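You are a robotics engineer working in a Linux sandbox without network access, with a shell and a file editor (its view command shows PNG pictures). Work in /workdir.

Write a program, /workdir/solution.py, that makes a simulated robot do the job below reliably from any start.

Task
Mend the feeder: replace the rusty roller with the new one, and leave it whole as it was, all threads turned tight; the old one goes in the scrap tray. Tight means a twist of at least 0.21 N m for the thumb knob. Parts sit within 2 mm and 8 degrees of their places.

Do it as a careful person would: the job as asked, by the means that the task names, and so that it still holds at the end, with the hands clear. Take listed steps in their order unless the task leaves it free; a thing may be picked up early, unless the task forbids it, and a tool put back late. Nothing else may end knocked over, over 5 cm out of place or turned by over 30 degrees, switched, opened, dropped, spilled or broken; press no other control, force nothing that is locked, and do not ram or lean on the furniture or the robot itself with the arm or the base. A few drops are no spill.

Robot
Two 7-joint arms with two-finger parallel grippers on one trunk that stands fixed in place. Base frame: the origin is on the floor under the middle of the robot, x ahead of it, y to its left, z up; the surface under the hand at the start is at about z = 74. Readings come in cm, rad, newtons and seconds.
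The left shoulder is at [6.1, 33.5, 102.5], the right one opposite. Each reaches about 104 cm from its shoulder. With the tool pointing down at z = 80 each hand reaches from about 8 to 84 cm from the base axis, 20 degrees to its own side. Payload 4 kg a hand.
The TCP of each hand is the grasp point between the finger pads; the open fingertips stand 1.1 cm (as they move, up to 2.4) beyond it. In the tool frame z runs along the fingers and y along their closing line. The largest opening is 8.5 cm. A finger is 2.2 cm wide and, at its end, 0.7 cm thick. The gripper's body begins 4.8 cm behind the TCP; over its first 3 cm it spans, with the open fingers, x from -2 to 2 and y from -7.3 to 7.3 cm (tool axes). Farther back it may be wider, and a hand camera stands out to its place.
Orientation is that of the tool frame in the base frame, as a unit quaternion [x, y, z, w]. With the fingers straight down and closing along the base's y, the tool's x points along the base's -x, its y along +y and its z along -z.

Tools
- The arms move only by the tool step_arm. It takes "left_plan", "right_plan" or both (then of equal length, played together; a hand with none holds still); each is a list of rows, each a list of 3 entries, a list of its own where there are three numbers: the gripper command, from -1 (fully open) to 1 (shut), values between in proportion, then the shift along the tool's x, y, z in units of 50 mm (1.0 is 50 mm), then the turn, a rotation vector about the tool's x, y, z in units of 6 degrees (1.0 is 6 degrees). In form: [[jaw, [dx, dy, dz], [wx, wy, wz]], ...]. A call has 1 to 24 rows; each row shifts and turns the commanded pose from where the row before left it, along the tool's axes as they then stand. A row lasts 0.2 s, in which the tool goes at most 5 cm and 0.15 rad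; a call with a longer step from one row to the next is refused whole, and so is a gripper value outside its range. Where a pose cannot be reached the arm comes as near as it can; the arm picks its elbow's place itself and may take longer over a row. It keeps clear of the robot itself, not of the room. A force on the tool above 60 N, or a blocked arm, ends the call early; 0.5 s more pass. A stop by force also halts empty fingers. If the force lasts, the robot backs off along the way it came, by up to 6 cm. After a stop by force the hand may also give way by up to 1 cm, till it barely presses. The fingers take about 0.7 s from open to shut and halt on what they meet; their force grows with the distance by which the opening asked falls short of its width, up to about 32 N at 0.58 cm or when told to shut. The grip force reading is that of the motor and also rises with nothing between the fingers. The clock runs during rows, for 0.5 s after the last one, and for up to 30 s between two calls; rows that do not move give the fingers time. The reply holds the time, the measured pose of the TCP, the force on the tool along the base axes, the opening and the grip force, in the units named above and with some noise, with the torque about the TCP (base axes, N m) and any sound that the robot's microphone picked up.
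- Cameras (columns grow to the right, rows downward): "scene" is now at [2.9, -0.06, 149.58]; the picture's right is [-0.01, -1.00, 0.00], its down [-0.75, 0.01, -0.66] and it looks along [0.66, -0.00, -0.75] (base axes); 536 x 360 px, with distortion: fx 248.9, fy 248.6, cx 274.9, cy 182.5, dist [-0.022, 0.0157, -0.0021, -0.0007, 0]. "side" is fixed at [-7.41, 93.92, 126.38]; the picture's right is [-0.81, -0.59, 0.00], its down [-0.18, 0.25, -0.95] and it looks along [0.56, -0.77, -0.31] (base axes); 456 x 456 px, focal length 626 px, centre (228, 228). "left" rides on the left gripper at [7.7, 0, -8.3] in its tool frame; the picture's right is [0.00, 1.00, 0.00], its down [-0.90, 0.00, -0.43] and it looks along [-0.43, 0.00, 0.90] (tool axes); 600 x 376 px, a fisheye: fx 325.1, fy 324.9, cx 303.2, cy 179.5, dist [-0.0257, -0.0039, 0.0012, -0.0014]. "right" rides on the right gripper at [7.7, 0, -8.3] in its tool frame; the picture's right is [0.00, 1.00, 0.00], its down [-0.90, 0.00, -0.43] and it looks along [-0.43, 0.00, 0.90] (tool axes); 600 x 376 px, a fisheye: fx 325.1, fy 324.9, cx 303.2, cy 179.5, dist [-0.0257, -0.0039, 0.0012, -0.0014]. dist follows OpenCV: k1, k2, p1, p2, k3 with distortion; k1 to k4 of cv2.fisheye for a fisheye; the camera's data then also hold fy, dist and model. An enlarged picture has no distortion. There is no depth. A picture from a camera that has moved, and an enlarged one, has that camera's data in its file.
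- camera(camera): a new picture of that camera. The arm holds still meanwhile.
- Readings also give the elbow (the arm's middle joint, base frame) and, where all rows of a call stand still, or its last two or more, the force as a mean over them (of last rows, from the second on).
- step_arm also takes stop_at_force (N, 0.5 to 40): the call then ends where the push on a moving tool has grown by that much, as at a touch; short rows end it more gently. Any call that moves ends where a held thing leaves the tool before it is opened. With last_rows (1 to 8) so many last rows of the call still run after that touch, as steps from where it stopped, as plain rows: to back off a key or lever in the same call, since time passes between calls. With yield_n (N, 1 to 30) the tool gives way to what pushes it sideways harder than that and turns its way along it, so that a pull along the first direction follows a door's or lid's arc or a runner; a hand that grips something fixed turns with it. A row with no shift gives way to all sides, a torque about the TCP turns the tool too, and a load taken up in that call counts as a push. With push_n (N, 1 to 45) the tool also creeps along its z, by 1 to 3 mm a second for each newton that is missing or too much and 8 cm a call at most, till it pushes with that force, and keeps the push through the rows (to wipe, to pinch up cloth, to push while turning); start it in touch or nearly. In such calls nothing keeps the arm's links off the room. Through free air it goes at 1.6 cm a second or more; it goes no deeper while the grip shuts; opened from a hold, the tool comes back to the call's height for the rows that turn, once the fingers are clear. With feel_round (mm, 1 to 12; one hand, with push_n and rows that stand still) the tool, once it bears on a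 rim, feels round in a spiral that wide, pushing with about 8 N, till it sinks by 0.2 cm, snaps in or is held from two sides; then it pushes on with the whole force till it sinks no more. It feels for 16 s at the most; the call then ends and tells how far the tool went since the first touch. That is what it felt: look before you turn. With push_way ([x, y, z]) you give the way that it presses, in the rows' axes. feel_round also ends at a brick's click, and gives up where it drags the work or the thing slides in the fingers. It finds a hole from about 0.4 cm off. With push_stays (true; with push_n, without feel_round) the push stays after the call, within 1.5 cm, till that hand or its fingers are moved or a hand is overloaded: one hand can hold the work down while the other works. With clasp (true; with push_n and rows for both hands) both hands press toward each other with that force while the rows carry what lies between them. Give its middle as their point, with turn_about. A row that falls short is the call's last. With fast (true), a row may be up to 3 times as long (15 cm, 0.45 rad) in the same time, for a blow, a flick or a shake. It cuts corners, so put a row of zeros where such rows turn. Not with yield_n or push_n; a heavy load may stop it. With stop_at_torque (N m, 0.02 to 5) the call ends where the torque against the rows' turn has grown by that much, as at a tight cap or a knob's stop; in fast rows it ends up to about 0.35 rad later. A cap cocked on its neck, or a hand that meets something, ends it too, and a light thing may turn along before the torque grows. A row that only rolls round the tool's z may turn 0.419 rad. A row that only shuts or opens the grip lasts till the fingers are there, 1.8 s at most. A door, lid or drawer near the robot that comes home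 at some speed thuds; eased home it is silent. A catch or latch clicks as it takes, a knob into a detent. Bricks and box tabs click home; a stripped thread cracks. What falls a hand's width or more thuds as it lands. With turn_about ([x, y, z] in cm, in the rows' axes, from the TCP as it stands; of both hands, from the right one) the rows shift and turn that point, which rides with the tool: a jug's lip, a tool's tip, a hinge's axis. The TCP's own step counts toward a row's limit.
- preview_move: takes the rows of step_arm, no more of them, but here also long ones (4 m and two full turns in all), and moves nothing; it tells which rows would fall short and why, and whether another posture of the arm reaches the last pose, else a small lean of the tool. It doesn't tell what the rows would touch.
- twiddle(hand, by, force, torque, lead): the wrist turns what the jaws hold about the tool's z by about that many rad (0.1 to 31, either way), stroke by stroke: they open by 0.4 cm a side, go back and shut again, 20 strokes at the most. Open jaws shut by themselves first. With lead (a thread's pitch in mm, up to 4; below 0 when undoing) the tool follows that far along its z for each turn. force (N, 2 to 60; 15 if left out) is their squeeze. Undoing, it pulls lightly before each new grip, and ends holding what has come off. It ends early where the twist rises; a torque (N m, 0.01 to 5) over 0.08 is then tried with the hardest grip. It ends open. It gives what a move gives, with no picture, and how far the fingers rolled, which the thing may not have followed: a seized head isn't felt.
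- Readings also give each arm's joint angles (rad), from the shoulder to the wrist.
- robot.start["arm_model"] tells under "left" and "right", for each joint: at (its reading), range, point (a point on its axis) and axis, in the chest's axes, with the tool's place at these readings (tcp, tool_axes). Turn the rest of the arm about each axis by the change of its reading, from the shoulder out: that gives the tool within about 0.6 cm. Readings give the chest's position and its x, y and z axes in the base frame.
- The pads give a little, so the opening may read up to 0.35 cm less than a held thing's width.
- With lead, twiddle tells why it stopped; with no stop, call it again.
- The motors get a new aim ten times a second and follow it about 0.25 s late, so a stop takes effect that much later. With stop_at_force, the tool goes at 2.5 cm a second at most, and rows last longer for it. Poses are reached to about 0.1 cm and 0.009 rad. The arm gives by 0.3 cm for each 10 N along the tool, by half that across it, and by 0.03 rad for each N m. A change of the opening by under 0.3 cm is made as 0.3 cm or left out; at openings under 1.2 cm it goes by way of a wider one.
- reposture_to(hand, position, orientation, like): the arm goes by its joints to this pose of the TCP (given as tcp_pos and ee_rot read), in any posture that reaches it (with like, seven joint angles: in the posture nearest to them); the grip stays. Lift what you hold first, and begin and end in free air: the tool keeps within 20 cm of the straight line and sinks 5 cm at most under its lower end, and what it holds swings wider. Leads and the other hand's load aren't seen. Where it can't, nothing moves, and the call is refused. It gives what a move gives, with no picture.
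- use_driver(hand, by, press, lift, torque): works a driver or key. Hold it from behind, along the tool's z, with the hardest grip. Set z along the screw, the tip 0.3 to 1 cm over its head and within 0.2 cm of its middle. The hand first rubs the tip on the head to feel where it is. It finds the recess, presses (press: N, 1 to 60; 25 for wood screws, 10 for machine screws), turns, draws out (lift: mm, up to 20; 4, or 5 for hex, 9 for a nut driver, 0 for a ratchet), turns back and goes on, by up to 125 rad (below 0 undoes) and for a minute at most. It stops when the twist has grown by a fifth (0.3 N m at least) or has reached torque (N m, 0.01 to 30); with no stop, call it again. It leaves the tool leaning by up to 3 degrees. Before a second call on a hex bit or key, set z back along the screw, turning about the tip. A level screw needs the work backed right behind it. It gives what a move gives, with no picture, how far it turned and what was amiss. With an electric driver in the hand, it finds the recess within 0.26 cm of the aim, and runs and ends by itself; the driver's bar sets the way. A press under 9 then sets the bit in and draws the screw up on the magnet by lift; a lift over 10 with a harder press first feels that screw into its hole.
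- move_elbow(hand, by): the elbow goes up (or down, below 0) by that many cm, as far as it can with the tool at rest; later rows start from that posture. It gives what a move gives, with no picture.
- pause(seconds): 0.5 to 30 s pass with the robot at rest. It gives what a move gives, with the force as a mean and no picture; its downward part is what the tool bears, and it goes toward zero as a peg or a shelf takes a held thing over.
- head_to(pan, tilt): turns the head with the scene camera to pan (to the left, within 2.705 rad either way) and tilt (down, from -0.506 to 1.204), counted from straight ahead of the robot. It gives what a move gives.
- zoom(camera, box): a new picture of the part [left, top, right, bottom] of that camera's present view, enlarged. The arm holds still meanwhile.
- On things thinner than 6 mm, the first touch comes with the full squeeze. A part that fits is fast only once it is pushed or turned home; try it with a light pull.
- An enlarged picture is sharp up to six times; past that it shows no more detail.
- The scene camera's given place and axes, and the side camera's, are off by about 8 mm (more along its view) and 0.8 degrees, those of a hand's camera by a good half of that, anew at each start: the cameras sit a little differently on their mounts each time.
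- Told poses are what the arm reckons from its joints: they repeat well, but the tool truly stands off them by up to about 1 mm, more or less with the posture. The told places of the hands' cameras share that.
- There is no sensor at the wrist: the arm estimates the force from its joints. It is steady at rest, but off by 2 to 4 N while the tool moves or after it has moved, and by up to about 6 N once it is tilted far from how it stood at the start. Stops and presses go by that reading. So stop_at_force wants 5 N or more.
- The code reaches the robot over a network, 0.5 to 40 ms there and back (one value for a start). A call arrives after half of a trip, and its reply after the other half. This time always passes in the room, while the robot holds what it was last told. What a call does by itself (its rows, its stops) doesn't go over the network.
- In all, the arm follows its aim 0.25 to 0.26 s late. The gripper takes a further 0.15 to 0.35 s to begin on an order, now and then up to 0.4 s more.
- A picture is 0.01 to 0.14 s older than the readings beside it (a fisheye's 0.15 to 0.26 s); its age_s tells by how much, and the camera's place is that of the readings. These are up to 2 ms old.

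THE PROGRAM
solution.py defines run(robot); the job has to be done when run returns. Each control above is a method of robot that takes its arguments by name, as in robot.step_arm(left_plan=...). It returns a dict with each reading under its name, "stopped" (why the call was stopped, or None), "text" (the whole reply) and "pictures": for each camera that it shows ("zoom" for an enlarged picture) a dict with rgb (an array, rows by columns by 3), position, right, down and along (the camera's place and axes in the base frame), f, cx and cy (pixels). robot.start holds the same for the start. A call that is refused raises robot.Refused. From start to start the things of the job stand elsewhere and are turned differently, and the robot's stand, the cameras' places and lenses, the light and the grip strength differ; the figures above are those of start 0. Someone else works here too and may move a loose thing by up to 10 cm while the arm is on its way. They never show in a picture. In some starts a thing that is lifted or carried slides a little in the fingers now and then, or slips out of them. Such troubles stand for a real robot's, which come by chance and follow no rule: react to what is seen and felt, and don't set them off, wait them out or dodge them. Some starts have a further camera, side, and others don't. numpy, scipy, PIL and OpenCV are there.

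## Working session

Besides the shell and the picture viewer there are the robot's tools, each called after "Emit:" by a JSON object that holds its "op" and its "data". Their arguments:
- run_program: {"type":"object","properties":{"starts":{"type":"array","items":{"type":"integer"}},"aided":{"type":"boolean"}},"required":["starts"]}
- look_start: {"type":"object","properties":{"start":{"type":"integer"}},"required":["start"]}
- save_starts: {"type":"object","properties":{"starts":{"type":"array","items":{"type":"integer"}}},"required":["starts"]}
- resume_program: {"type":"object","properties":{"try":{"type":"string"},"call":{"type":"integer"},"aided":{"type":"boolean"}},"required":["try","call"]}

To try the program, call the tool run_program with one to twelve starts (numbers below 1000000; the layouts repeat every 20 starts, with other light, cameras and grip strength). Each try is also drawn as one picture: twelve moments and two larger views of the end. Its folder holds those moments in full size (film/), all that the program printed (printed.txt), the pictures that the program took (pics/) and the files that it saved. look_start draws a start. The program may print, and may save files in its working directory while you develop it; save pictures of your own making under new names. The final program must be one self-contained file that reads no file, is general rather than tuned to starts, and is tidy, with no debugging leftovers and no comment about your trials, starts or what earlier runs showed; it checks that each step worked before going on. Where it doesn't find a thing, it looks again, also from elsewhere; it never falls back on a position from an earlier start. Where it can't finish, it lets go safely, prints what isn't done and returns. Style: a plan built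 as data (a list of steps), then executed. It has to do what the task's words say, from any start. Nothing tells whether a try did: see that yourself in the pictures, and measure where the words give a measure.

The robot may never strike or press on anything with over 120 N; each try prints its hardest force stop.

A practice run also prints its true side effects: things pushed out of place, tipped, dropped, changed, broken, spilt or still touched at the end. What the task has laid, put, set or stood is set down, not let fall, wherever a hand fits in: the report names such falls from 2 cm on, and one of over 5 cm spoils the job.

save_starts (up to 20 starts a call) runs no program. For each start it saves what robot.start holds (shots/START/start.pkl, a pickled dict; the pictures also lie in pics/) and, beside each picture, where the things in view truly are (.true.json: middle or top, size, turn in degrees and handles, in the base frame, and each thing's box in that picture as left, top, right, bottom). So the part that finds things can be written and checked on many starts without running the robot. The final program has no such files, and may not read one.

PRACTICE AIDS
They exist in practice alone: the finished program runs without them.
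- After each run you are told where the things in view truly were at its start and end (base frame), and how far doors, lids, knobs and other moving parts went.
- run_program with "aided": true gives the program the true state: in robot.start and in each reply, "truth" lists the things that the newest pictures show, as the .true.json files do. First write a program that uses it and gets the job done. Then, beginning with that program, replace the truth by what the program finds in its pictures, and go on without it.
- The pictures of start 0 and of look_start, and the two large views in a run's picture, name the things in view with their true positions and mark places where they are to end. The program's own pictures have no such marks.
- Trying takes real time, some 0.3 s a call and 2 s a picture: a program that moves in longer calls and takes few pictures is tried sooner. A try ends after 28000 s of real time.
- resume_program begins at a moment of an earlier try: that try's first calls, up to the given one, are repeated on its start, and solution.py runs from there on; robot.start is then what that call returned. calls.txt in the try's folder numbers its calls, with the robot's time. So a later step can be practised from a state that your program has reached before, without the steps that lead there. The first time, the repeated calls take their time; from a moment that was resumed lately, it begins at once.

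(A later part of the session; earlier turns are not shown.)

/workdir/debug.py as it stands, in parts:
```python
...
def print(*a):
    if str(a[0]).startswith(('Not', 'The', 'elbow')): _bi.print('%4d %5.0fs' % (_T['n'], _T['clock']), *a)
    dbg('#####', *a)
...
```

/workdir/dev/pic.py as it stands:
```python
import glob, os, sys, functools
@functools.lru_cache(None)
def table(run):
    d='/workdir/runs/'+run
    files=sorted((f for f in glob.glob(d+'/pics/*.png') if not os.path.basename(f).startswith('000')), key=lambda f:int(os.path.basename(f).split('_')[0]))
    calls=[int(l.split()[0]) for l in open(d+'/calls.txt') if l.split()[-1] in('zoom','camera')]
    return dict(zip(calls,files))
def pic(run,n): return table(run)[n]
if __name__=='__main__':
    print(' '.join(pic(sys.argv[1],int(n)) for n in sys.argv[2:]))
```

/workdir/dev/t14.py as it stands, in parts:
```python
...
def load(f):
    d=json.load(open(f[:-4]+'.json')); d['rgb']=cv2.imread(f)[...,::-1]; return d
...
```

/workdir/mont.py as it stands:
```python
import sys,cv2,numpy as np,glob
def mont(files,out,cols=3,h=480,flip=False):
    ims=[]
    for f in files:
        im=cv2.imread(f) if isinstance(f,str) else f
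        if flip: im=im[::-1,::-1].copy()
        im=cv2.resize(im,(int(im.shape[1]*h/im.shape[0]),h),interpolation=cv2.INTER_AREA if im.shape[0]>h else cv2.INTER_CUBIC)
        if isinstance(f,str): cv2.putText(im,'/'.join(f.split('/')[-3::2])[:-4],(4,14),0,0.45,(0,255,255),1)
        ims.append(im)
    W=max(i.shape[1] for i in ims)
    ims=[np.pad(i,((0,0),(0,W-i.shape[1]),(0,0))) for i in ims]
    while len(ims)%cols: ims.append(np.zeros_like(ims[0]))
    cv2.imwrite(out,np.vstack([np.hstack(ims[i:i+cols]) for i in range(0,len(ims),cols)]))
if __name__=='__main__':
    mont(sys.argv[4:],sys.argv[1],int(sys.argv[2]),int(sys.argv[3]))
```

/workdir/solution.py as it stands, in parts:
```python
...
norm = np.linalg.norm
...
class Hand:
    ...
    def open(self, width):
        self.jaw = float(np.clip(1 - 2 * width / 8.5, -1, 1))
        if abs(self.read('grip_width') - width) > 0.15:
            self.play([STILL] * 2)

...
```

Emit:
{"op": "run_program", "data": {"starts": [211,212,213,214,215,216,217,218,219,220,221,222]}}

```text
start 211: the program ran to its end; ended at 807 s after 219 calls; force stops 0; side effects: none; picture: runs/039_start211/film.png
truly, at the start (base frame, cm): new roller middle [56.0, -27.0, 74.7], turned 155.0 degrees; keeper bar middle [51.3, -1.0, 81.3], turned -90.0 degrees; thumb knob middle [51.3, -5.8, 82.5], turned -90.0 degrees; rusty roller middle [51.3, -1.0, 80.1], turned -90.0 degrees; scrap tray top [53.1, 25.0, 74.4], turned -90.0 degrees; scrap tray middle [53.1, 25.0, 75.4], turned -90.0 degrees; drilled pipe middle [48.6, 47.5, 77.4], turned -90.0 degrees; clamp strap middle [59.0, 40.0, 74.5], turned -90.0 degrees; clamp strap middle [59.0, 45.5, 74.5], turned -90.0 degrees; vee block middle [59.1, 51.5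, 75.7], turned -90.0 degrees; leaflet middle [75.0, -2.5, 87.3], turned -89.0 degrees
truly, at the end (base frame, cm): new roller middle [51.3, -1.0, 80.1], turned 180.0 degrees; keeper bar middle [51.3, -1.0, 81.3], turned -90.0 degrees; thumb knob middle [51.3, -5.8, 82.5], turned -67.0 degrees; rusty roller middle [53.2, 25.0, 75.1], turned -120.0 degrees; scrap tray top [53.1, 25.0, 74.4], turned -90.0 degrees; drilled pipe middle [48.6, 47.5, 77.4], turned -90.0 degrees; scrap tray middle [53.1, 25.0, 75.4], turned -90.0 degrees; clamp strap middle [59.0, 40.0, 74.5], turned -90.0 degrees; clamp strap middle [59.0, 45.5, 74.5], turned -90.0 degrees; vee block middle [59.1, 51.5, 75.7], turned -90.0 degrees; vee block middle [59.1, 57.5, 75.7], turned -90.0 degrees
find the feeder
find the scrap tray
unscrew the knob
put the knob aside
put the bar aside
  the bar has slipped out of the fingers
  the way of the right hand is not clear
  the way of the right hand is not clear
see how the shaft is turned
put the rusty roller in the scrap tray
put the new roller on the shaft
put the bar back
put the knob back and turn it tight
  the knob took a twist of about 0.26 N m
take the hands away
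The feeder is mended.

start 212: the program ran to its end; ended at 720 s after 192 calls; force stops 0; side effects: none; picture: runs/039_start212/film.png
truly, at the start (base frame, cm): new roller middle [48.1, -22.6, 74.7], turned -118.0 degrees; keeper bar middle [51.3, -1.0, 81.3], turned -90.0 degrees; thumb knob middle [51.3, -5.8, 82.5], turned -90.0 degrees; rusty roller middle [51.3, -1.0, 80.1], turned -90.0 degrees; scrap tray top [53.1, 25.0, 74.4], turned -90.0 degrees; scrap tray middle [53.1, 25.0, 75.4], turned -90.0 degrees; leaflet middle [74.0, 6.4, 87.3], turned -91.0 degrees
truly, at the end (base frame, cm): new roller middle [51.3, -1.0, 80.1], turned -90.0 degrees; keeper bar middle [51.3, -0.9, 81.3], turned -90.0 degrees; thumb knob middle [51.3, -5.8, 82.5], turned -91.0 degrees; rusty roller middle [53.1, 25.0, 75.1], turned -120.0 degrees; scrap tray top [53.1, 25.0, 74.4], turned -90.0 degrees; drilled pipe middle [48.6, 47.5, 77.4], turned -90.0 degrees; scrap tray middle [53.1, 25.0, 75.4], turned -90.0 degrees; clamp strap middle [59.0, 40.0, 74.5], turned -90.0 degrees; clamp strap middle [59.0, 45.5, 74.5], turned -90.0 degrees; vee block middle [59.1, 51.5, 75.7], turned -90.0 degrees; vee block middle [59.1, 57.5, 75.7], turned -90.0 degrees; leaflet middle [74.0, 6.4, 87.3], turned -91.0 degrees
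find the feeder
find the scrap tray
unscrew the knob
put the knob aside
put the bar aside
see how the shaft is turned
put the rusty roller in the scrap tray
put the new roller on the shaft
put the bar back
put the knob back and turn it tight
  the knob took a twist of about 0.41 N m
take the hands away
The feeder is mended.

start 213: the program ran to its end; ended at 727 s after 202 calls; force stops 0; side effects: none; picture: runs/039_start213/film.png
truly, at the start (base frame, cm): new roller middle [43.3, -20.4, 74.7], turned -73.0 degrees; keeper bar middle [56.3, -6.0, 81.3], turned -90.0 degrees; thumb knob middle [56.3, -10.8, 82.5], turned -90.0 degrees; rusty roller middle [56.3, -6.0, 80.1], turned -90.0 degrees; scrap tray top [58.1, 20.0, 74.4], turned -90.0 degrees; scrap tray middle [58.1, 20.0, 75.4], turned -90.0 degrees; clamp strap middle [64.0, 35.0, 74.5], turned -90.0 degrees; leaflet middle [83.1, 7.3, 87.3], turned -98.0 degrees; drilled pipe middle [53.6, 42.5, 77.4], turned -90.0 degrees; clamp strap middle [64.0, 40.5, 74.5], turned -90.0 degrees; vee block middle [64.1, 46.5, 75.7], turned -90.0 degrees
truly, at the end (base frame, cm): new roller middle [56.3, -6.0, 80.1], turned -90.0 degrees; keeper bar middle [56.3, -5.9, 81.3], turned -90.0 degrees; thumb knob middle [56.3, -10.8, 82.5], turned -73.0 degrees; rusty roller middle [58.2, 20.1, 75.1], turned -180.0 degrees; scrap tray top [58.1, 20.0, 74.4], turned -90.0 degrees; drilled pipe middle [53.6, 42.5, 77.4], turned -90.0 degrees; clamp strap middle [64.0, 35.0, 74.5], turned -90.0 degrees; clamp strap middle [64.0, 40.5, 74.5], turned -90.0 degrees; scrap tray middle [58.1, 20.0, 75.4], turned -90.0 degrees; vee block middle [64.1, 46.5, 75.7], turned -90.0 degrees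; vee block middle [64.1, 52.5, 75.7], turned -90.0 degrees
find the feeder
find the scrap tray
unscrew the knob
put the knob aside
put the bar aside
see how the shaft is turned
put the rusty roller in the scrap tray
put the new roller on the shaft
put the bar back
put the knob back and turn it tight
  the knob took a twist of about 0.29 N m
take the hands away
The feeder is mended.

start 214: the program ran to its end; ended at 817 s after 231 calls; force stops 0; side effects: none; picture: runs/039_start214/film.png
truly, at the start (base frame, cm): new roller middle [55.0, -30.6, 74.7], turned -58.0 degrees; keeper bar middle [56.3, -16.0, 81.3], turned -90.0 degrees; thumb knob middle [56.3, -20.8, 82.5], turned -90.0 degrees; rusty roller middle [56.3, -16.0, 80.1], turned -90.0 degrees; scrap tray top [58.1, 10.0, 74.4], turned -90.0 degrees; scrap tray middle [58.1, 10.0, 75.4], turned -90.0 degrees; clamp strap middle [64.0, 25.0, 74.5], turned -90.0 degrees; drilled pipe middle [53.6, 32.5, 77.4], turned -90.0 degrees; clamp strap middle [64.0, 30.5, 74.5], turned -90.0 degrees; vee block middle [64.1, 36.5, 75.7], turned -90.0 degrees; leaflet middle [89.6, -4.9, 87.3], turned -88.0 degrees; vee block middle [64.1, 42.5, 75.7], turned -90.0 degrees
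truly, at the end (base frame, cm): new roller middle [56.3, -16.0, 80.1], turned -90.0 degrees; keeper bar middle [56.3, -16.0, 81.3], turned -90.0 degrees; thumb knob middle [56.3, -20.8, 82.5], turned -93.0 degrees; rusty roller middle [58.1, 10.1, 75.1], turned -46.0 degrees; scrap tray top [58.1, 10.0, 74.4], turned -90.0 degrees; drilled pipe middle [53.6, 32.5, 77.4], turned -90.0 degrees; vee block middle [64.1, 36.5, 75.7], turned -90.0 degrees; clamp strap middle [64.0, 30.5, 74.5], turned -90.0 degrees; vee block middle [64.1, 42.5, 75.7], turned -90.0 degrees; clamp strap middle [64.0, 25.0, 74.5], turned -90.0 degrees; scrap tray middle [58.1, 10.0, 75.4], turned -90.0 degrees
find the feeder
find the scrap tray
unscrew the knob
put the knob aside
put the bar aside
see how the shaft is turned
put the rusty roller in the scrap tray
put the new roller on the shaft
put the bar back
put the knob back and turn it tight
  the knob has slipped out of the fingers
  the way of the left hand is not clear
  the knob took a twist of about 0.42 N m
take the hands away
The feeder is mended.

start 215: the program ran to its end; ended at 755 s after 204 calls; force stops 0; side effects: none; picture: runs/039_start215/film.png
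truly, at the start (base frame, cm): new roller middle [39.0, -6.4, 74.7], turned 109.0 degrees; keeper bar middle [51.3, -11.0, 81.3], turned -90.0 degrees; thumb knob middle [51.3, -15.8, 82.5], turned -90.0 degrees; rusty roller middle [51.3, -11.0, 80.1], turned -90.0 degrees; scrap tray top [53.1, 15.0, 74.4], turned -90.0 degrees; scrap tray middle [53.1, 15.0, 75.4], turned -90.0 degrees; drilled pipe middle [48.6, 37.5, 77.4], turned -90.0 degrees; clamp strap middle [59.0, 30.0, 74.5], turned -90.0 degrees; clamp strap middle [59.0, 35.5, 74.5], turned -90.0 degrees
truly, at the end (base frame, cm): new roller middle [51.3, -11.0, 80.1], turned 89.0 degrees; keeper bar middle [51.3, -11.0, 81.3], turned -90.0 degrees; thumb knob middle [51.3, -15.8, 82.5], turned -96.0 degrees; rusty roller middle [53.1, 15.1, 75.1], turned -30.0 degrees; scrap tray top [53.1, 15.0, 74.4], turned -90.0 degrees; drilled pipe middle [48.6, 37.5, 77.4], turned -90.0 degrees; clamp strap middle [59.0, 35.5, 74.5], turned -90.0 degrees; vee block middle [59.1, 41.5, 75.7], turned -90.0 degrees; clamp strap middle [59.0, 30.0, 74.5], turned -90.0 degrees; vee block middle [59.1, 47.5, 75.7], turned -90.0 degrees; scrap tray middle [53.1, 15.0, 75.4], turned -90.0 degrees; leaflet middle [75.3, -15.0, 87.3], turned -75.0 degrees
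find the feeder
find the scrap tray
unscrew the knob
put the knob aside
put the bar aside
see how the shaft is turned
put the rusty roller in the scrap tray
put the new roller on the shaft
put the bar back
  the fingers have missed the bar
put the knob back and turn it tight
  the knob took a twist of about 0.47 N m
take the hands away
The feeder is mended.

start 216: the program ran to its end; ended at 765 s after 212 calls; force stops 0; side effects: none; picture: runs/039_start216/film.png
truly, at the start (base frame, cm): new roller middle [60.4, -8.4, 74.7], turned -15.0 degrees; keeper bar middle [66.3, -11.0, 81.3], turned -90.0 degrees; thumb knob middle [66.3, -15.8, 82.5], turned -90.0 degrees; rusty roller middle [66.3, -11.0, 80.1], turned -90.0 degrees; scrap tray top [68.1, 15.0, 74.4], turned -90.0 degrees; scrap tray middle [68.1, 15.0, 75.4], turned -90.0 degrees; drilled pipe middle [63.6, 37.5, 77.4], turned -90.0 degrees; clamp strap middle [74.0, 30.0, 74.5], turned -90.0 degrees; clamp strap middle [74.0, 35.5, 74.5], turned -90.0 degrees; vee block middle [74.1, 41.5, 75.7], turned -90.0 degrees
truly, at the end (base frame, cm): new roller middle [66.3, -11.0, 80.1], turned -90.0 degrees; keeper bar middle [66.3, -10.9, 81.3], turned -90.0 degrees; thumb knob middle [66.3, -15.8, 82.5], turned -65.0 degrees; rusty roller middle [68.2, 15.1, 75.1], turned -164.0 degrees; scrap tray top [68.1, 15.0, 74.4], turned -90.0 degrees; drilled pipe middle [63.6, 37.5, 77.4], turned -90.0 degrees; clamp strap middle [74.0, 35.5, 74.5], turned -90.0 degrees; vee block middle [74.1, 41.5, 75.7], turned -90.0 degrees; clamp strap middle [74.0, 30.0, 74.5], turned -90.0 degrees; scrap tray middle [68.1, 15.0, 75.4], turned -90.0 degrees; vee block middle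 [74.1, 47.5, 75.7], turned -90.0 degrees
find the feeder
find the scrap tray
unscrew the knob
put the knob aside
put the bar aside
see how the shaft is turned
put the rusty roller in the scrap tray
put the new roller on the shaft
put the bar back
put the knob back and turn it tight
  the fingers have missed the knob
  the knob took a twist of about 0.36 N m
take the hands away
The feeder is mended.

start 217: the program ran to its end; ended at 721 s after 192 calls; force stops 0; side effects: none; picture: runs/039_start217/film.png
truly, at the start (base frame, cm): new roller middle [71.5, -14.2, 74.7], turned -101.0 degrees; keeper bar middle [61.3, -1.0, 81.3], turned -90.0 degrees; thumb knob middle [61.3, -5.8, 82.5], turned -90.0 degrees; rusty roller middle [61.3, -1.0, 80.1], turned -90.0 degrees; scrap tray top [63.1, 25.0, 74.4], turned -90.0 degrees; scrap tray middle [63.1, 25.0, 75.4], turned -90.0 degrees
truly, at the end (base frame, cm): new roller middle [61.3, -1.0, 80.1], turned -90.0 degrees; keeper bar middle [61.3, -0.9, 81.3], turned -90.0 degrees; thumb knob middle [61.3, -5.8, 82.5], turned -117.0 degrees; rusty roller middle [63.1, 24.9, 75.1], turned -120.0 degrees; scrap tray top [63.1, 25.0, 74.4], turned -90.0 degrees; drilled pipe middle [58.6, 47.5, 77.4], turned -90.0 degrees; scrap tray middle [63.1, 25.0, 75.4], turned -90.0 degrees; clamp strap middle [69.0, 40.0, 74.5], turned -90.0 degrees; clamp strap middle [69.0, 45.5, 74.5], turned -90.0 degrees; vee block middle [69.1, 51.5, 75.7], turned -90.0 degrees; vee block middle [69.1, 57.5, 75.7], turned -90.0 degrees
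find the feeder
find the scrap tray
unscrew the knob
put the knob aside
put the bar aside
see how the shaft is turned
put the rusty roller in the scrap tray
put the new roller on the shaft
put the bar back
put the knob back and turn it tight
  the knob took a twist of about 0.54 N m
take the hands away
The feeder is mended.

start 218: the program ran to its end; ended at 707 s after 187 calls; force stops 0; side effects: none; picture: runs/039_start218/film.png
truly, at the start (base frame, cm): new roller middle [77.4, -9.3, 74.7], turned 59.0 degrees; keeper bar middle [61.3, -1.0, 81.3], turned -90.0 degrees; thumb knob middle [61.3, -5.8, 82.5], turned -90.0 degrees; rusty roller middle [61.3, -1.0, 80.1], turned -90.0 degrees; scrap tray top [63.1, 25.0, 74.4], turned -90.0 degrees; scrap tray middle [63.1, 25.0, 75.4], turned -90.0 degrees
truly, at the end (base frame, cm): new roller middle [61.3, -1.0, 80.1], turned 90.0 degrees; keeper bar middle [61.3, -1.0, 81.3], turned -90.0 degrees; thumb knob middle [61.3, -5.8, 82.5], turned -52.0 degrees; rusty roller middle [63.1, 24.9, 75.1], turned -120.0 degrees; scrap tray top [63.1, 25.0, 74.4], turned -90.0 degrees; drilled pipe middle [58.6, 47.5, 77.4], turned -90.0 degrees; scrap tray middle [63.1, 25.0, 75.4], turned -90.0 degrees; clamp strap middle [69.0, 40.0, 74.5], turned -90.0 degrees; clamp strap middle [69.0, 45.5, 74.5], turned -90.0 degrees; vee block middle [69.1, 51.5, 75.7], turned -90.0 degrees; vee block middle [69.1, 57.5, 75.7], turned -90.0 degrees
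find the feeder
find the scrap tray
unscrew the knob
put the knob aside
put the bar aside
see how the shaft is turned
put the rusty roller in the scrap tray
put the new roller on the shaft
put the bar back
put the knob back and turn it tight
  the knob took a twist of about 0.37 N m
take the hands away
The feeder is mended.

start 219: the program ran to its end; ended at 714 s after 191 calls; force stops 0; side effects: none; picture: runs/039_start219/film.png
truly, at the start (base frame, cm): new roller middle [75.2, -19.6, 74.7], turned 57.0 degrees; keeper bar middle [61.3, -1.0, 81.3], turned -90.0 degrees; thumb knob middle [61.3, -5.8, 82.5], turned -90.0 degrees; rusty roller middle [61.3, -1.0, 80.1], turned -90.0 degrees; scrap tray top [63.1, 25.0, 74.4], turned -90.0 degrees; scrap tray middle [63.1, 25.0, 75.4], turned -90.0 degrees; drilled pipe middle [58.6, 47.5, 77.4], turned -90.0 degrees; clamp strap middle [69.0, 40.0, 74.5], turned -90.0 degrees; clamp strap middle [69.0, 45.5, 74.5], turned -90.0 degrees; leaflet middle [92.0, 11.0, 87.3], turned -76.0 degrees
truly, at the end (base frame, cm): new roller middle [61.3, -1.0, 80.1], turned 91.0 degrees; keeper bar middle [61.3, -1.0, 81.3], turned -90.0 degrees; thumb knob middle [61.3, -5.8, 82.5], turned -80.0 degrees; rusty roller middle [63.2, 24.9, 75.1], turned -120.0 degrees; scrap tray top [63.1, 25.0, 74.4], turned -90.0 degrees; drilled pipe middle [58.6, 47.5, 77.4], turned -90.0 degrees; scrap tray middle [63.1, 25.0, 75.4], turned -90.0 degrees; clamp strap middle [69.0, 40.0, 74.5], turned -90.0 degrees; clamp strap middle [69.0, 45.5, 74.5], turned -90.0 degrees; vee block middle [69.1, 51.5, 75.7], turned -90.0 degrees; vee block middle [69.1, 57.5, 75.7], turned -90.0 degrees
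find the feeder
find the scrap tray
unscrew the knob
put the knob aside
put the bar aside
see how the shaft is turned
put the rusty roller in the scrap tray
put the new roller on the shaft
put the bar back
put the knob back and turn it tight
  the knob took a twist of about 0.35 N m
take the hands away
The feeder is mended.

start 220: the program ran to its end; ended at 772 s after 216 calls; force stops 0; side effects: none; picture: runs/039_start220/film.png
truly, at the start (base frame, cm): new roller middle [77.4, -18.7, 74.7], turned 84.0 degrees; keeper bar middle [61.3, -1.0, 81.3], turned -90.0 degrees; thumb knob middle [61.3, -5.8, 82.5], turned -90.0 degrees; rusty roller middle [61.3, -1.0, 80.1], turned -90.0 degrees; scrap tray top [63.1, 25.0, 74.4], turned -90.0 degrees; scrap tray middle [63.1, 25.0, 75.4], turned -90.0 degrees; drilled pipe middle [58.6, 47.5, 77.4], turned -90.0 degrees; clamp strap middle [69.0, 40.0, 74.5], turned -90.0 degrees; clamp strap middle [69.0, 45.5, 74.5], turned -90.0 degrees; vee block middle [69.1, 51.5, 75.7], turned -90.0 degrees; leaflet middle [83.3, 7.9, 87.3], turned -90.0 degrees
truly, at the end (base frame, cm): new roller middle [61.3, -1.0, 80.1], turned 0.0 degrees; keeper bar middle [61.3, -0.9, 81.3], turned -90.0 degrees; thumb knob middle [61.3, -5.8, 82.5], turned -53.0 degrees; rusty roller middle [63.1, 25.0, 75.1], turned -119.0 degrees; scrap tray top [63.1, 25.0, 74.4], turned -90.0 degrees; drilled pipe middle [58.6, 47.5, 77.4], turned -90.0 degrees; scrap tray middle [63.1, 25.0, 75.4], turned -90.0 degrees; clamp strap middle [69.0, 40.0, 74.5], turned -90.0 degrees; clamp strap middle [69.0, 45.5, 74.5], turned -90.0 degrees; vee block middle [69.1, 51.5, 75.7], turned -90.0 degrees;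 vee block middle [69.1, 57.5, 75.7], turned -90.0 degrees
find the feeder
find the scrap tray
unscrew the knob
put the knob aside
put the bar aside
see how the shaft is turned
put the rusty roller in the scrap tray
put the new roller on the shaft
  the new roller has slipped out of the fingers
put the bar back
put the knob back and turn it tight
  the knob took a twist of about 0.45 N m
take the hands away
The feeder is mended.

start 221: the program ran to its end; ended at 719 s after 194 calls; force stops 0; side effects: none; picture: runs/039_start221/film.png
truly, at the start (base frame, cm): new roller middle [66.5, -28.0, 74.7], turned -153.0 degrees; keeper bar middle [56.3, -11.0, 81.3], turned -90.0 degrees; thumb knob middle [56.3, -15.8, 82.5], turned -90.0 degrees; rusty roller middle [56.3, -11.0, 80.1], turned -90.0 degrees; scrap tray top [58.1, 15.0, 74.4], turned -90.0 degrees; scrap tray middle [58.1, 15.0, 75.4], turned -90.0 degrees; leaflet middle [79.8, -0.4, 87.3], turned -85.0 degrees; drilled pipe middle [53.6, 37.5, 77.4], turned -90.0 degrees; clamp strap middle [64.0, 30.0, 74.5], turned -90.0 degrees
truly, at the end (base frame, cm): new roller middle [56.3, -11.0, 80.1], turned 180.0 degrees; keeper bar middle [56.3, -10.9, 81.3], turned -90.0 degrees; thumb knob middle [56.3, -15.8, 82.5], turned -73.0 degrees; rusty roller middle [57.9, 15.1, 75.1], turned -15.0 degrees; scrap tray top [58.1, 15.0, 74.4], turned -90.0 degrees; drilled pipe middle [53.6, 37.5, 77.4], turned -90.0 degrees; clamp strap middle [64.0, 35.5, 74.5], turned -90.0 degrees; vee block middle [64.1, 41.5, 75.7], turned -90.0 degrees; clamp strap middle [64.0, 30.0, 74.5], turned -90.0 degrees; vee block middle [64.1, 47.5, 75.7], turned -90.0 degrees; scrap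 tray middle [58.1, 15.0, 75.4], turned -90.0 degrees
find the feeder
find the scrap tray
unscrew the knob
put the knob aside
put the bar aside
see how the shaft is turned
put the rusty roller in the scrap tray
put the new roller on the shaft
put the bar back
put the knob back and turn it tight
  the knob took a twist of about 0.57 N m
take the hands away
The feeder is mended.

start 222: the program ran to its end; ended at 714 s after 189 calls; force stops 0; side effects: none; picture: runs/039_start222/film.png
truly, at the start (base frame, cm): new roller middle [37.7, -29.2, 74.7], turned 97.0 degrees; keeper bar middle [56.3, -11.0, 81.3], turned -90.0 degrees; thumb knob middle [56.3, -15.8, 82.5], turned -90.0 degrees; rusty roller middle [56.3, -11.0, 80.1], turned -90.0 degrees; scrap tray top [58.1, 15.0, 74.4], turned -90.0 degrees; scrap tray middle [58.1, 15.0, 75.4], turned -90.0 degrees; drilled pipe middle [53.6, 37.5, 77.4], turned -90.0 degrees
truly, at the end (base frame, cm): new roller middle [56.3, -11.0, 80.1], turned -179.0 degrees; keeper bar middle [56.3, -11.0, 81.3], turned -90.0 degrees; thumb knob middle [56.3, -15.8, 82.5], turned -72.0 degrees; rusty roller middle [58.0, 15.1, 75.1], turned -15.0 degrees; scrap tray top [58.1, 15.0, 74.4], turned -90.0 degrees; drilled pipe middle [53.6, 37.5, 77.4], turned -90.0 degrees; clamp strap middle [64.0, 35.5, 74.5], turned -90.0 degrees; vee block middle [64.1, 41.5, 75.7], turned -90.0 degrees; clamp strap middle [64.0, 30.0, 74.5], turned -90.0 degrees; vee block middle [64.1, 47.5, 75.7], turned -90.0 degrees; scrap tray middle [58.1, 15.0, 75.4], turned -90.0 degrees
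find the feeder
find the scrap tray
unscrew the knob
put the knob aside
put the bar aside
see how the shaft is turned
put the rusty roller in the scrap tray
put the new roller on the shaft
put the bar back
put the knob back and turn it tight
  the knob took a twist of about 0.47 N m
take the hands away
The feeder is mended.
```

```bash
cd /workdir && md5sum solution.py core.py runs/039_start211/solution.py && python3 mont.py v/a.png 6 250 $(for s in 211 212 213 214 215 216 217 218 219 220 221 222; do ls runs/039_start$s/pics/*_zoom.png | sort | tail -1; done) && grep -h '^  ' runs/039_*/printed.txt | grep -v twist | sort | uniq -c; grep -h twist runs/039_*/printed.txt | awk '{print $8}' | sort | tr '\n' ' '
```

```text
c8f2897aaeb258eac61bd8297e587a53  solution.py
c8f2897aaeb258eac61bd8297e587a53  core.py
c8f2897aaeb258eac61bd8297e587a53  runs/039_start211/solution.py
      1   the bar has slipped out of the fingers
      1   the fingers have missed the bar
      1   the fingers have missed the knob
      1   the knob has slipped out of the fingers
      1   the new roller has slipped out of the fingers
      1   the way of the left hand is not clear
      2   the way of the right hand is not clear
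0.26 0.29 0.35 0.36 0.37 0.41 0.42 0.45 0.47 0.47 0.54 0.57 
```

View /workdir/v/a.png

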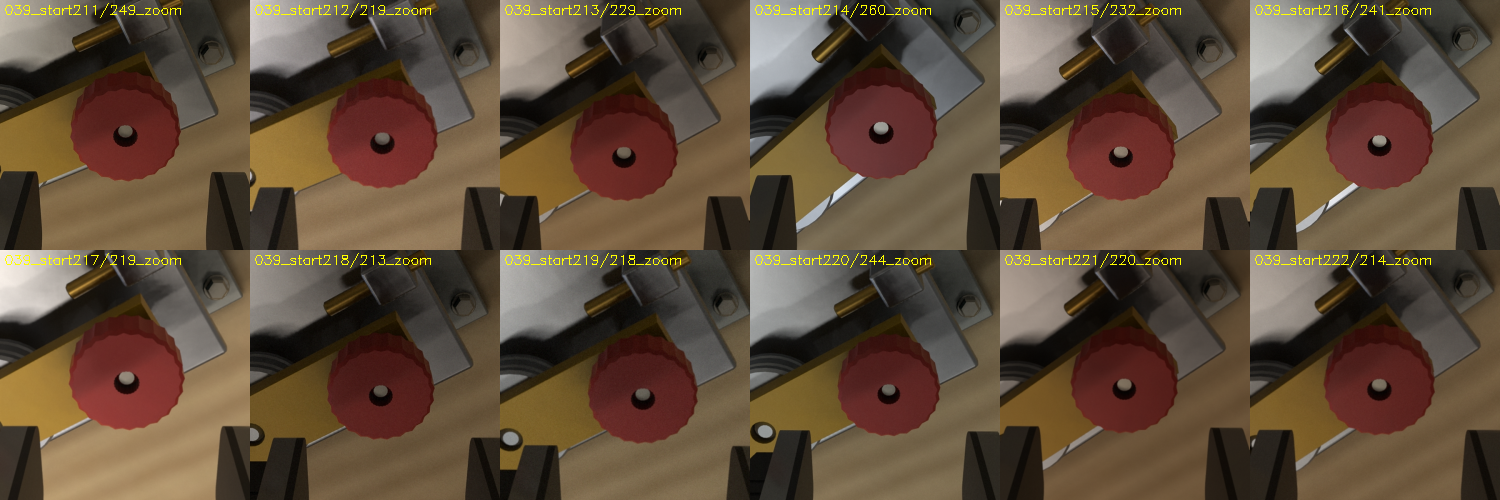

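View /workdir/runs/039_start211/film.png

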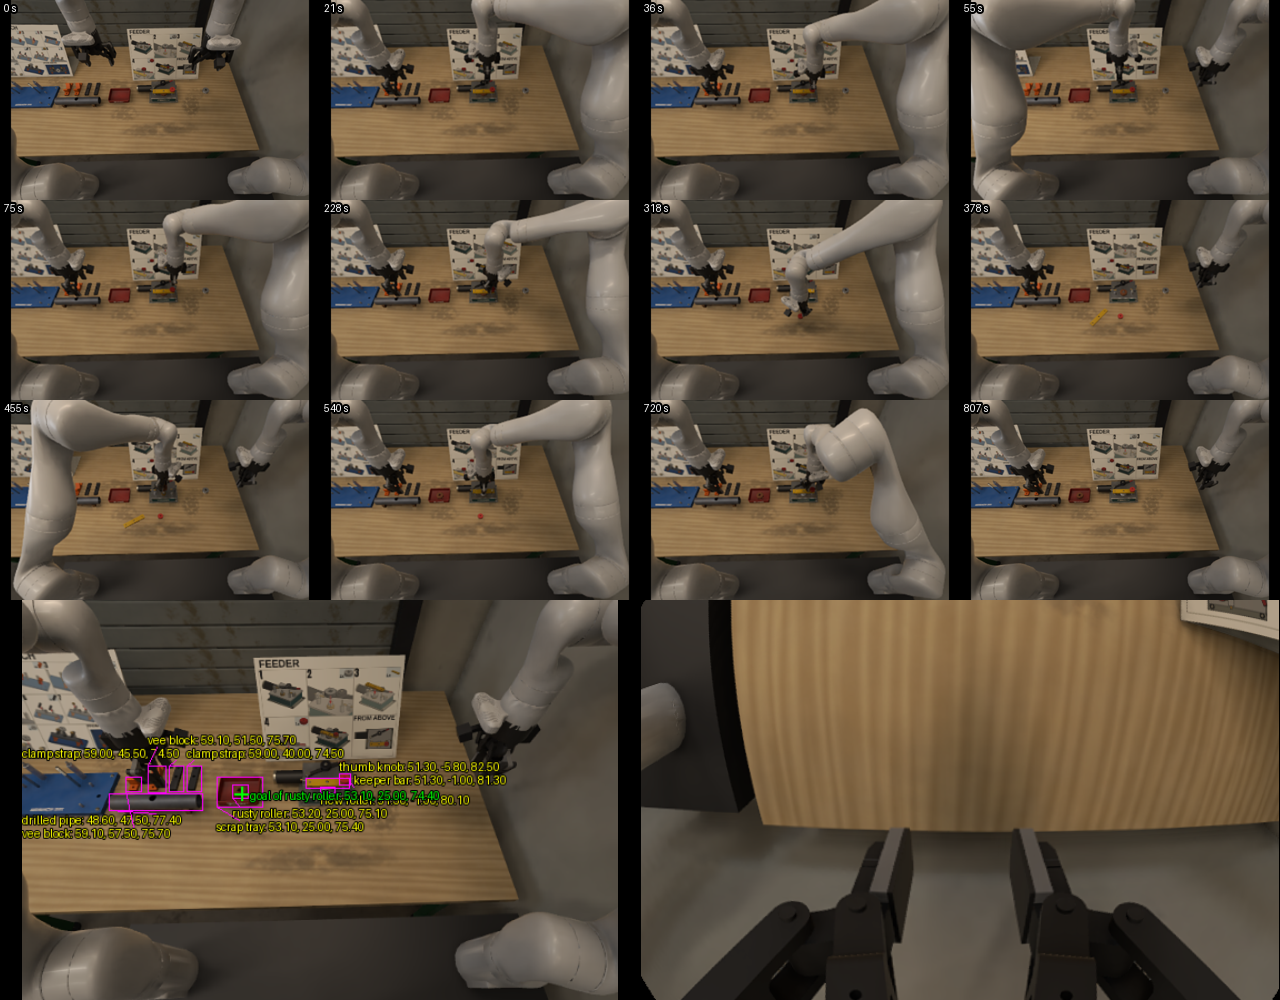

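```bash
cd /workdir && for s in 215 216; do awk '$4=="zoom"&&$1>105&&$1<175{printf "%s ", $1}' runs/039_start$s/calls.txt; echo; done
python3 mont.py v/a.png 8 170 $(for s in 215 216; do python3 dev/pic.py 039_start$s $(awk '$4=="zoom"&&$1>110{print $1}' runs/039_start$s/calls.txt | head -16); done)
```

```text
106 111 113 119 122 127 130 133 135 140 142 148 151 156 158 163 165 
108 113 115 121 124 129 131 137 142 145 151 153 156 160 165 167 172 174 
```

View /workdir/v/a.png

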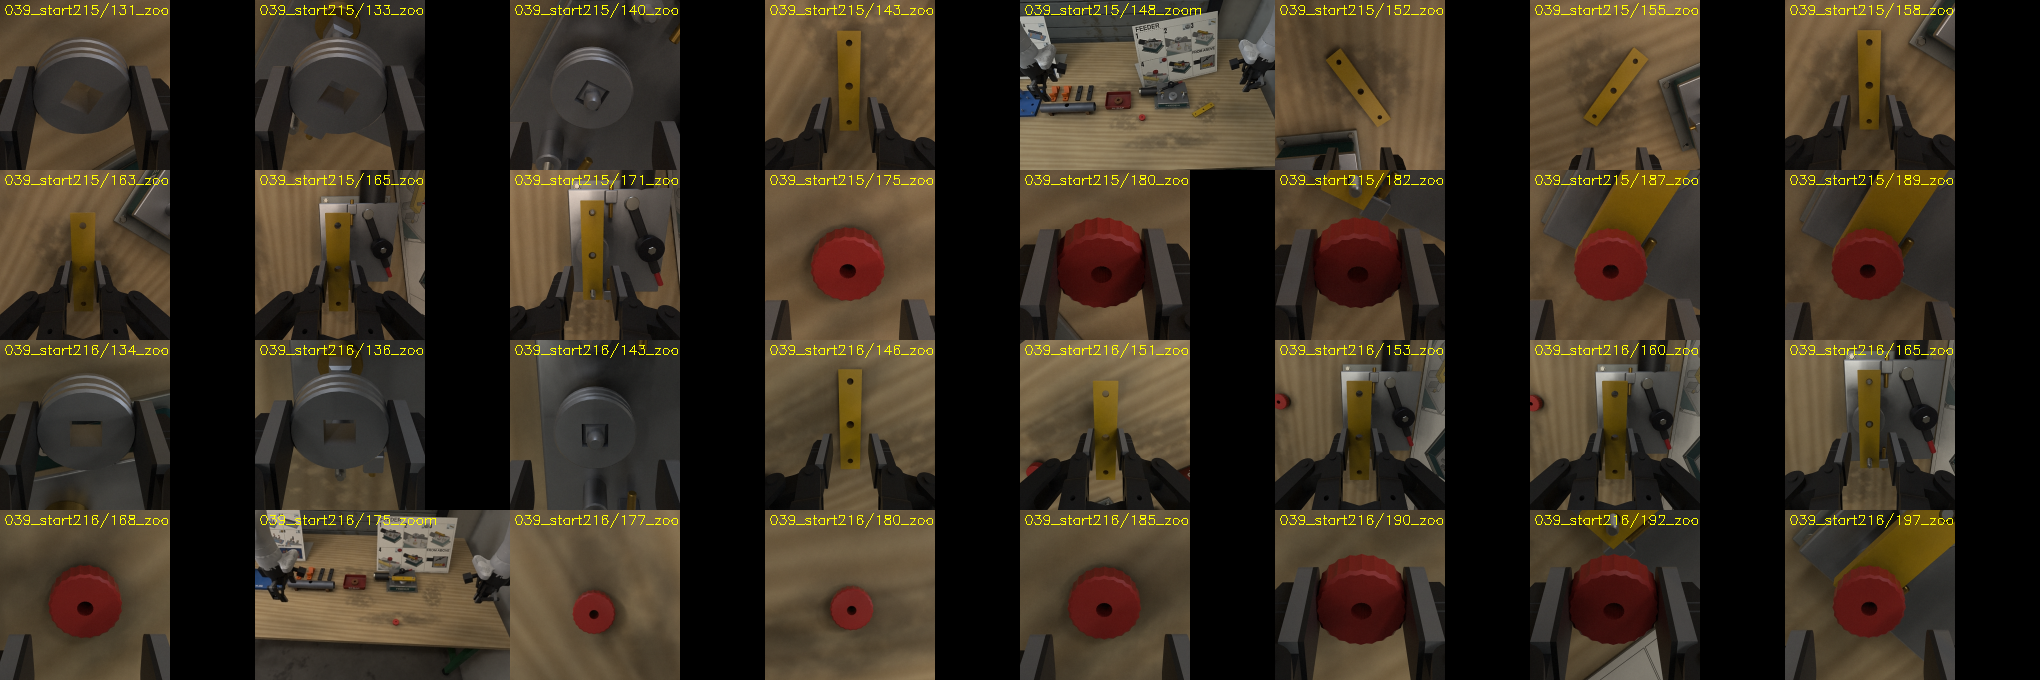

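```bash
cd /workdir && python3 - <<'EOF'
import json, numpy as np
def spot(run, n, z):
    j = json.load(open(f'runs/{run}/pics/{n}_zoom.json'))
    d = np.array(j['along']) + np.array(j['right']) * (300 - j['cx']) / j['f'] + np.array(j['down']) * (300 - j['cy']) / j['f']
    p = np.array(j['position']); return p + d * (z - p[2]) / d[2]
for run, a, b, z in (('039_start215', 143, 158, 74.4), ('039_start216', 168, 185, 74.8)):
    p, q = spot(run, a, z), spot(run, b, z); print(run, p.round(1), q.round(1), 'moved', np.linalg.norm(p - q).round(1))
EOF
md5sum solution.py
```

```text
039_start215 [ 48.1 -32.1  74.4] [ 47.2 -26.1  74.4] moved 6.1
039_start216 [50.8 -9.3 74.8] [44.3 -6.8 74.8] moved 6.9
c8f2897aaeb258eac61bd8297e587a53  solution.py
```

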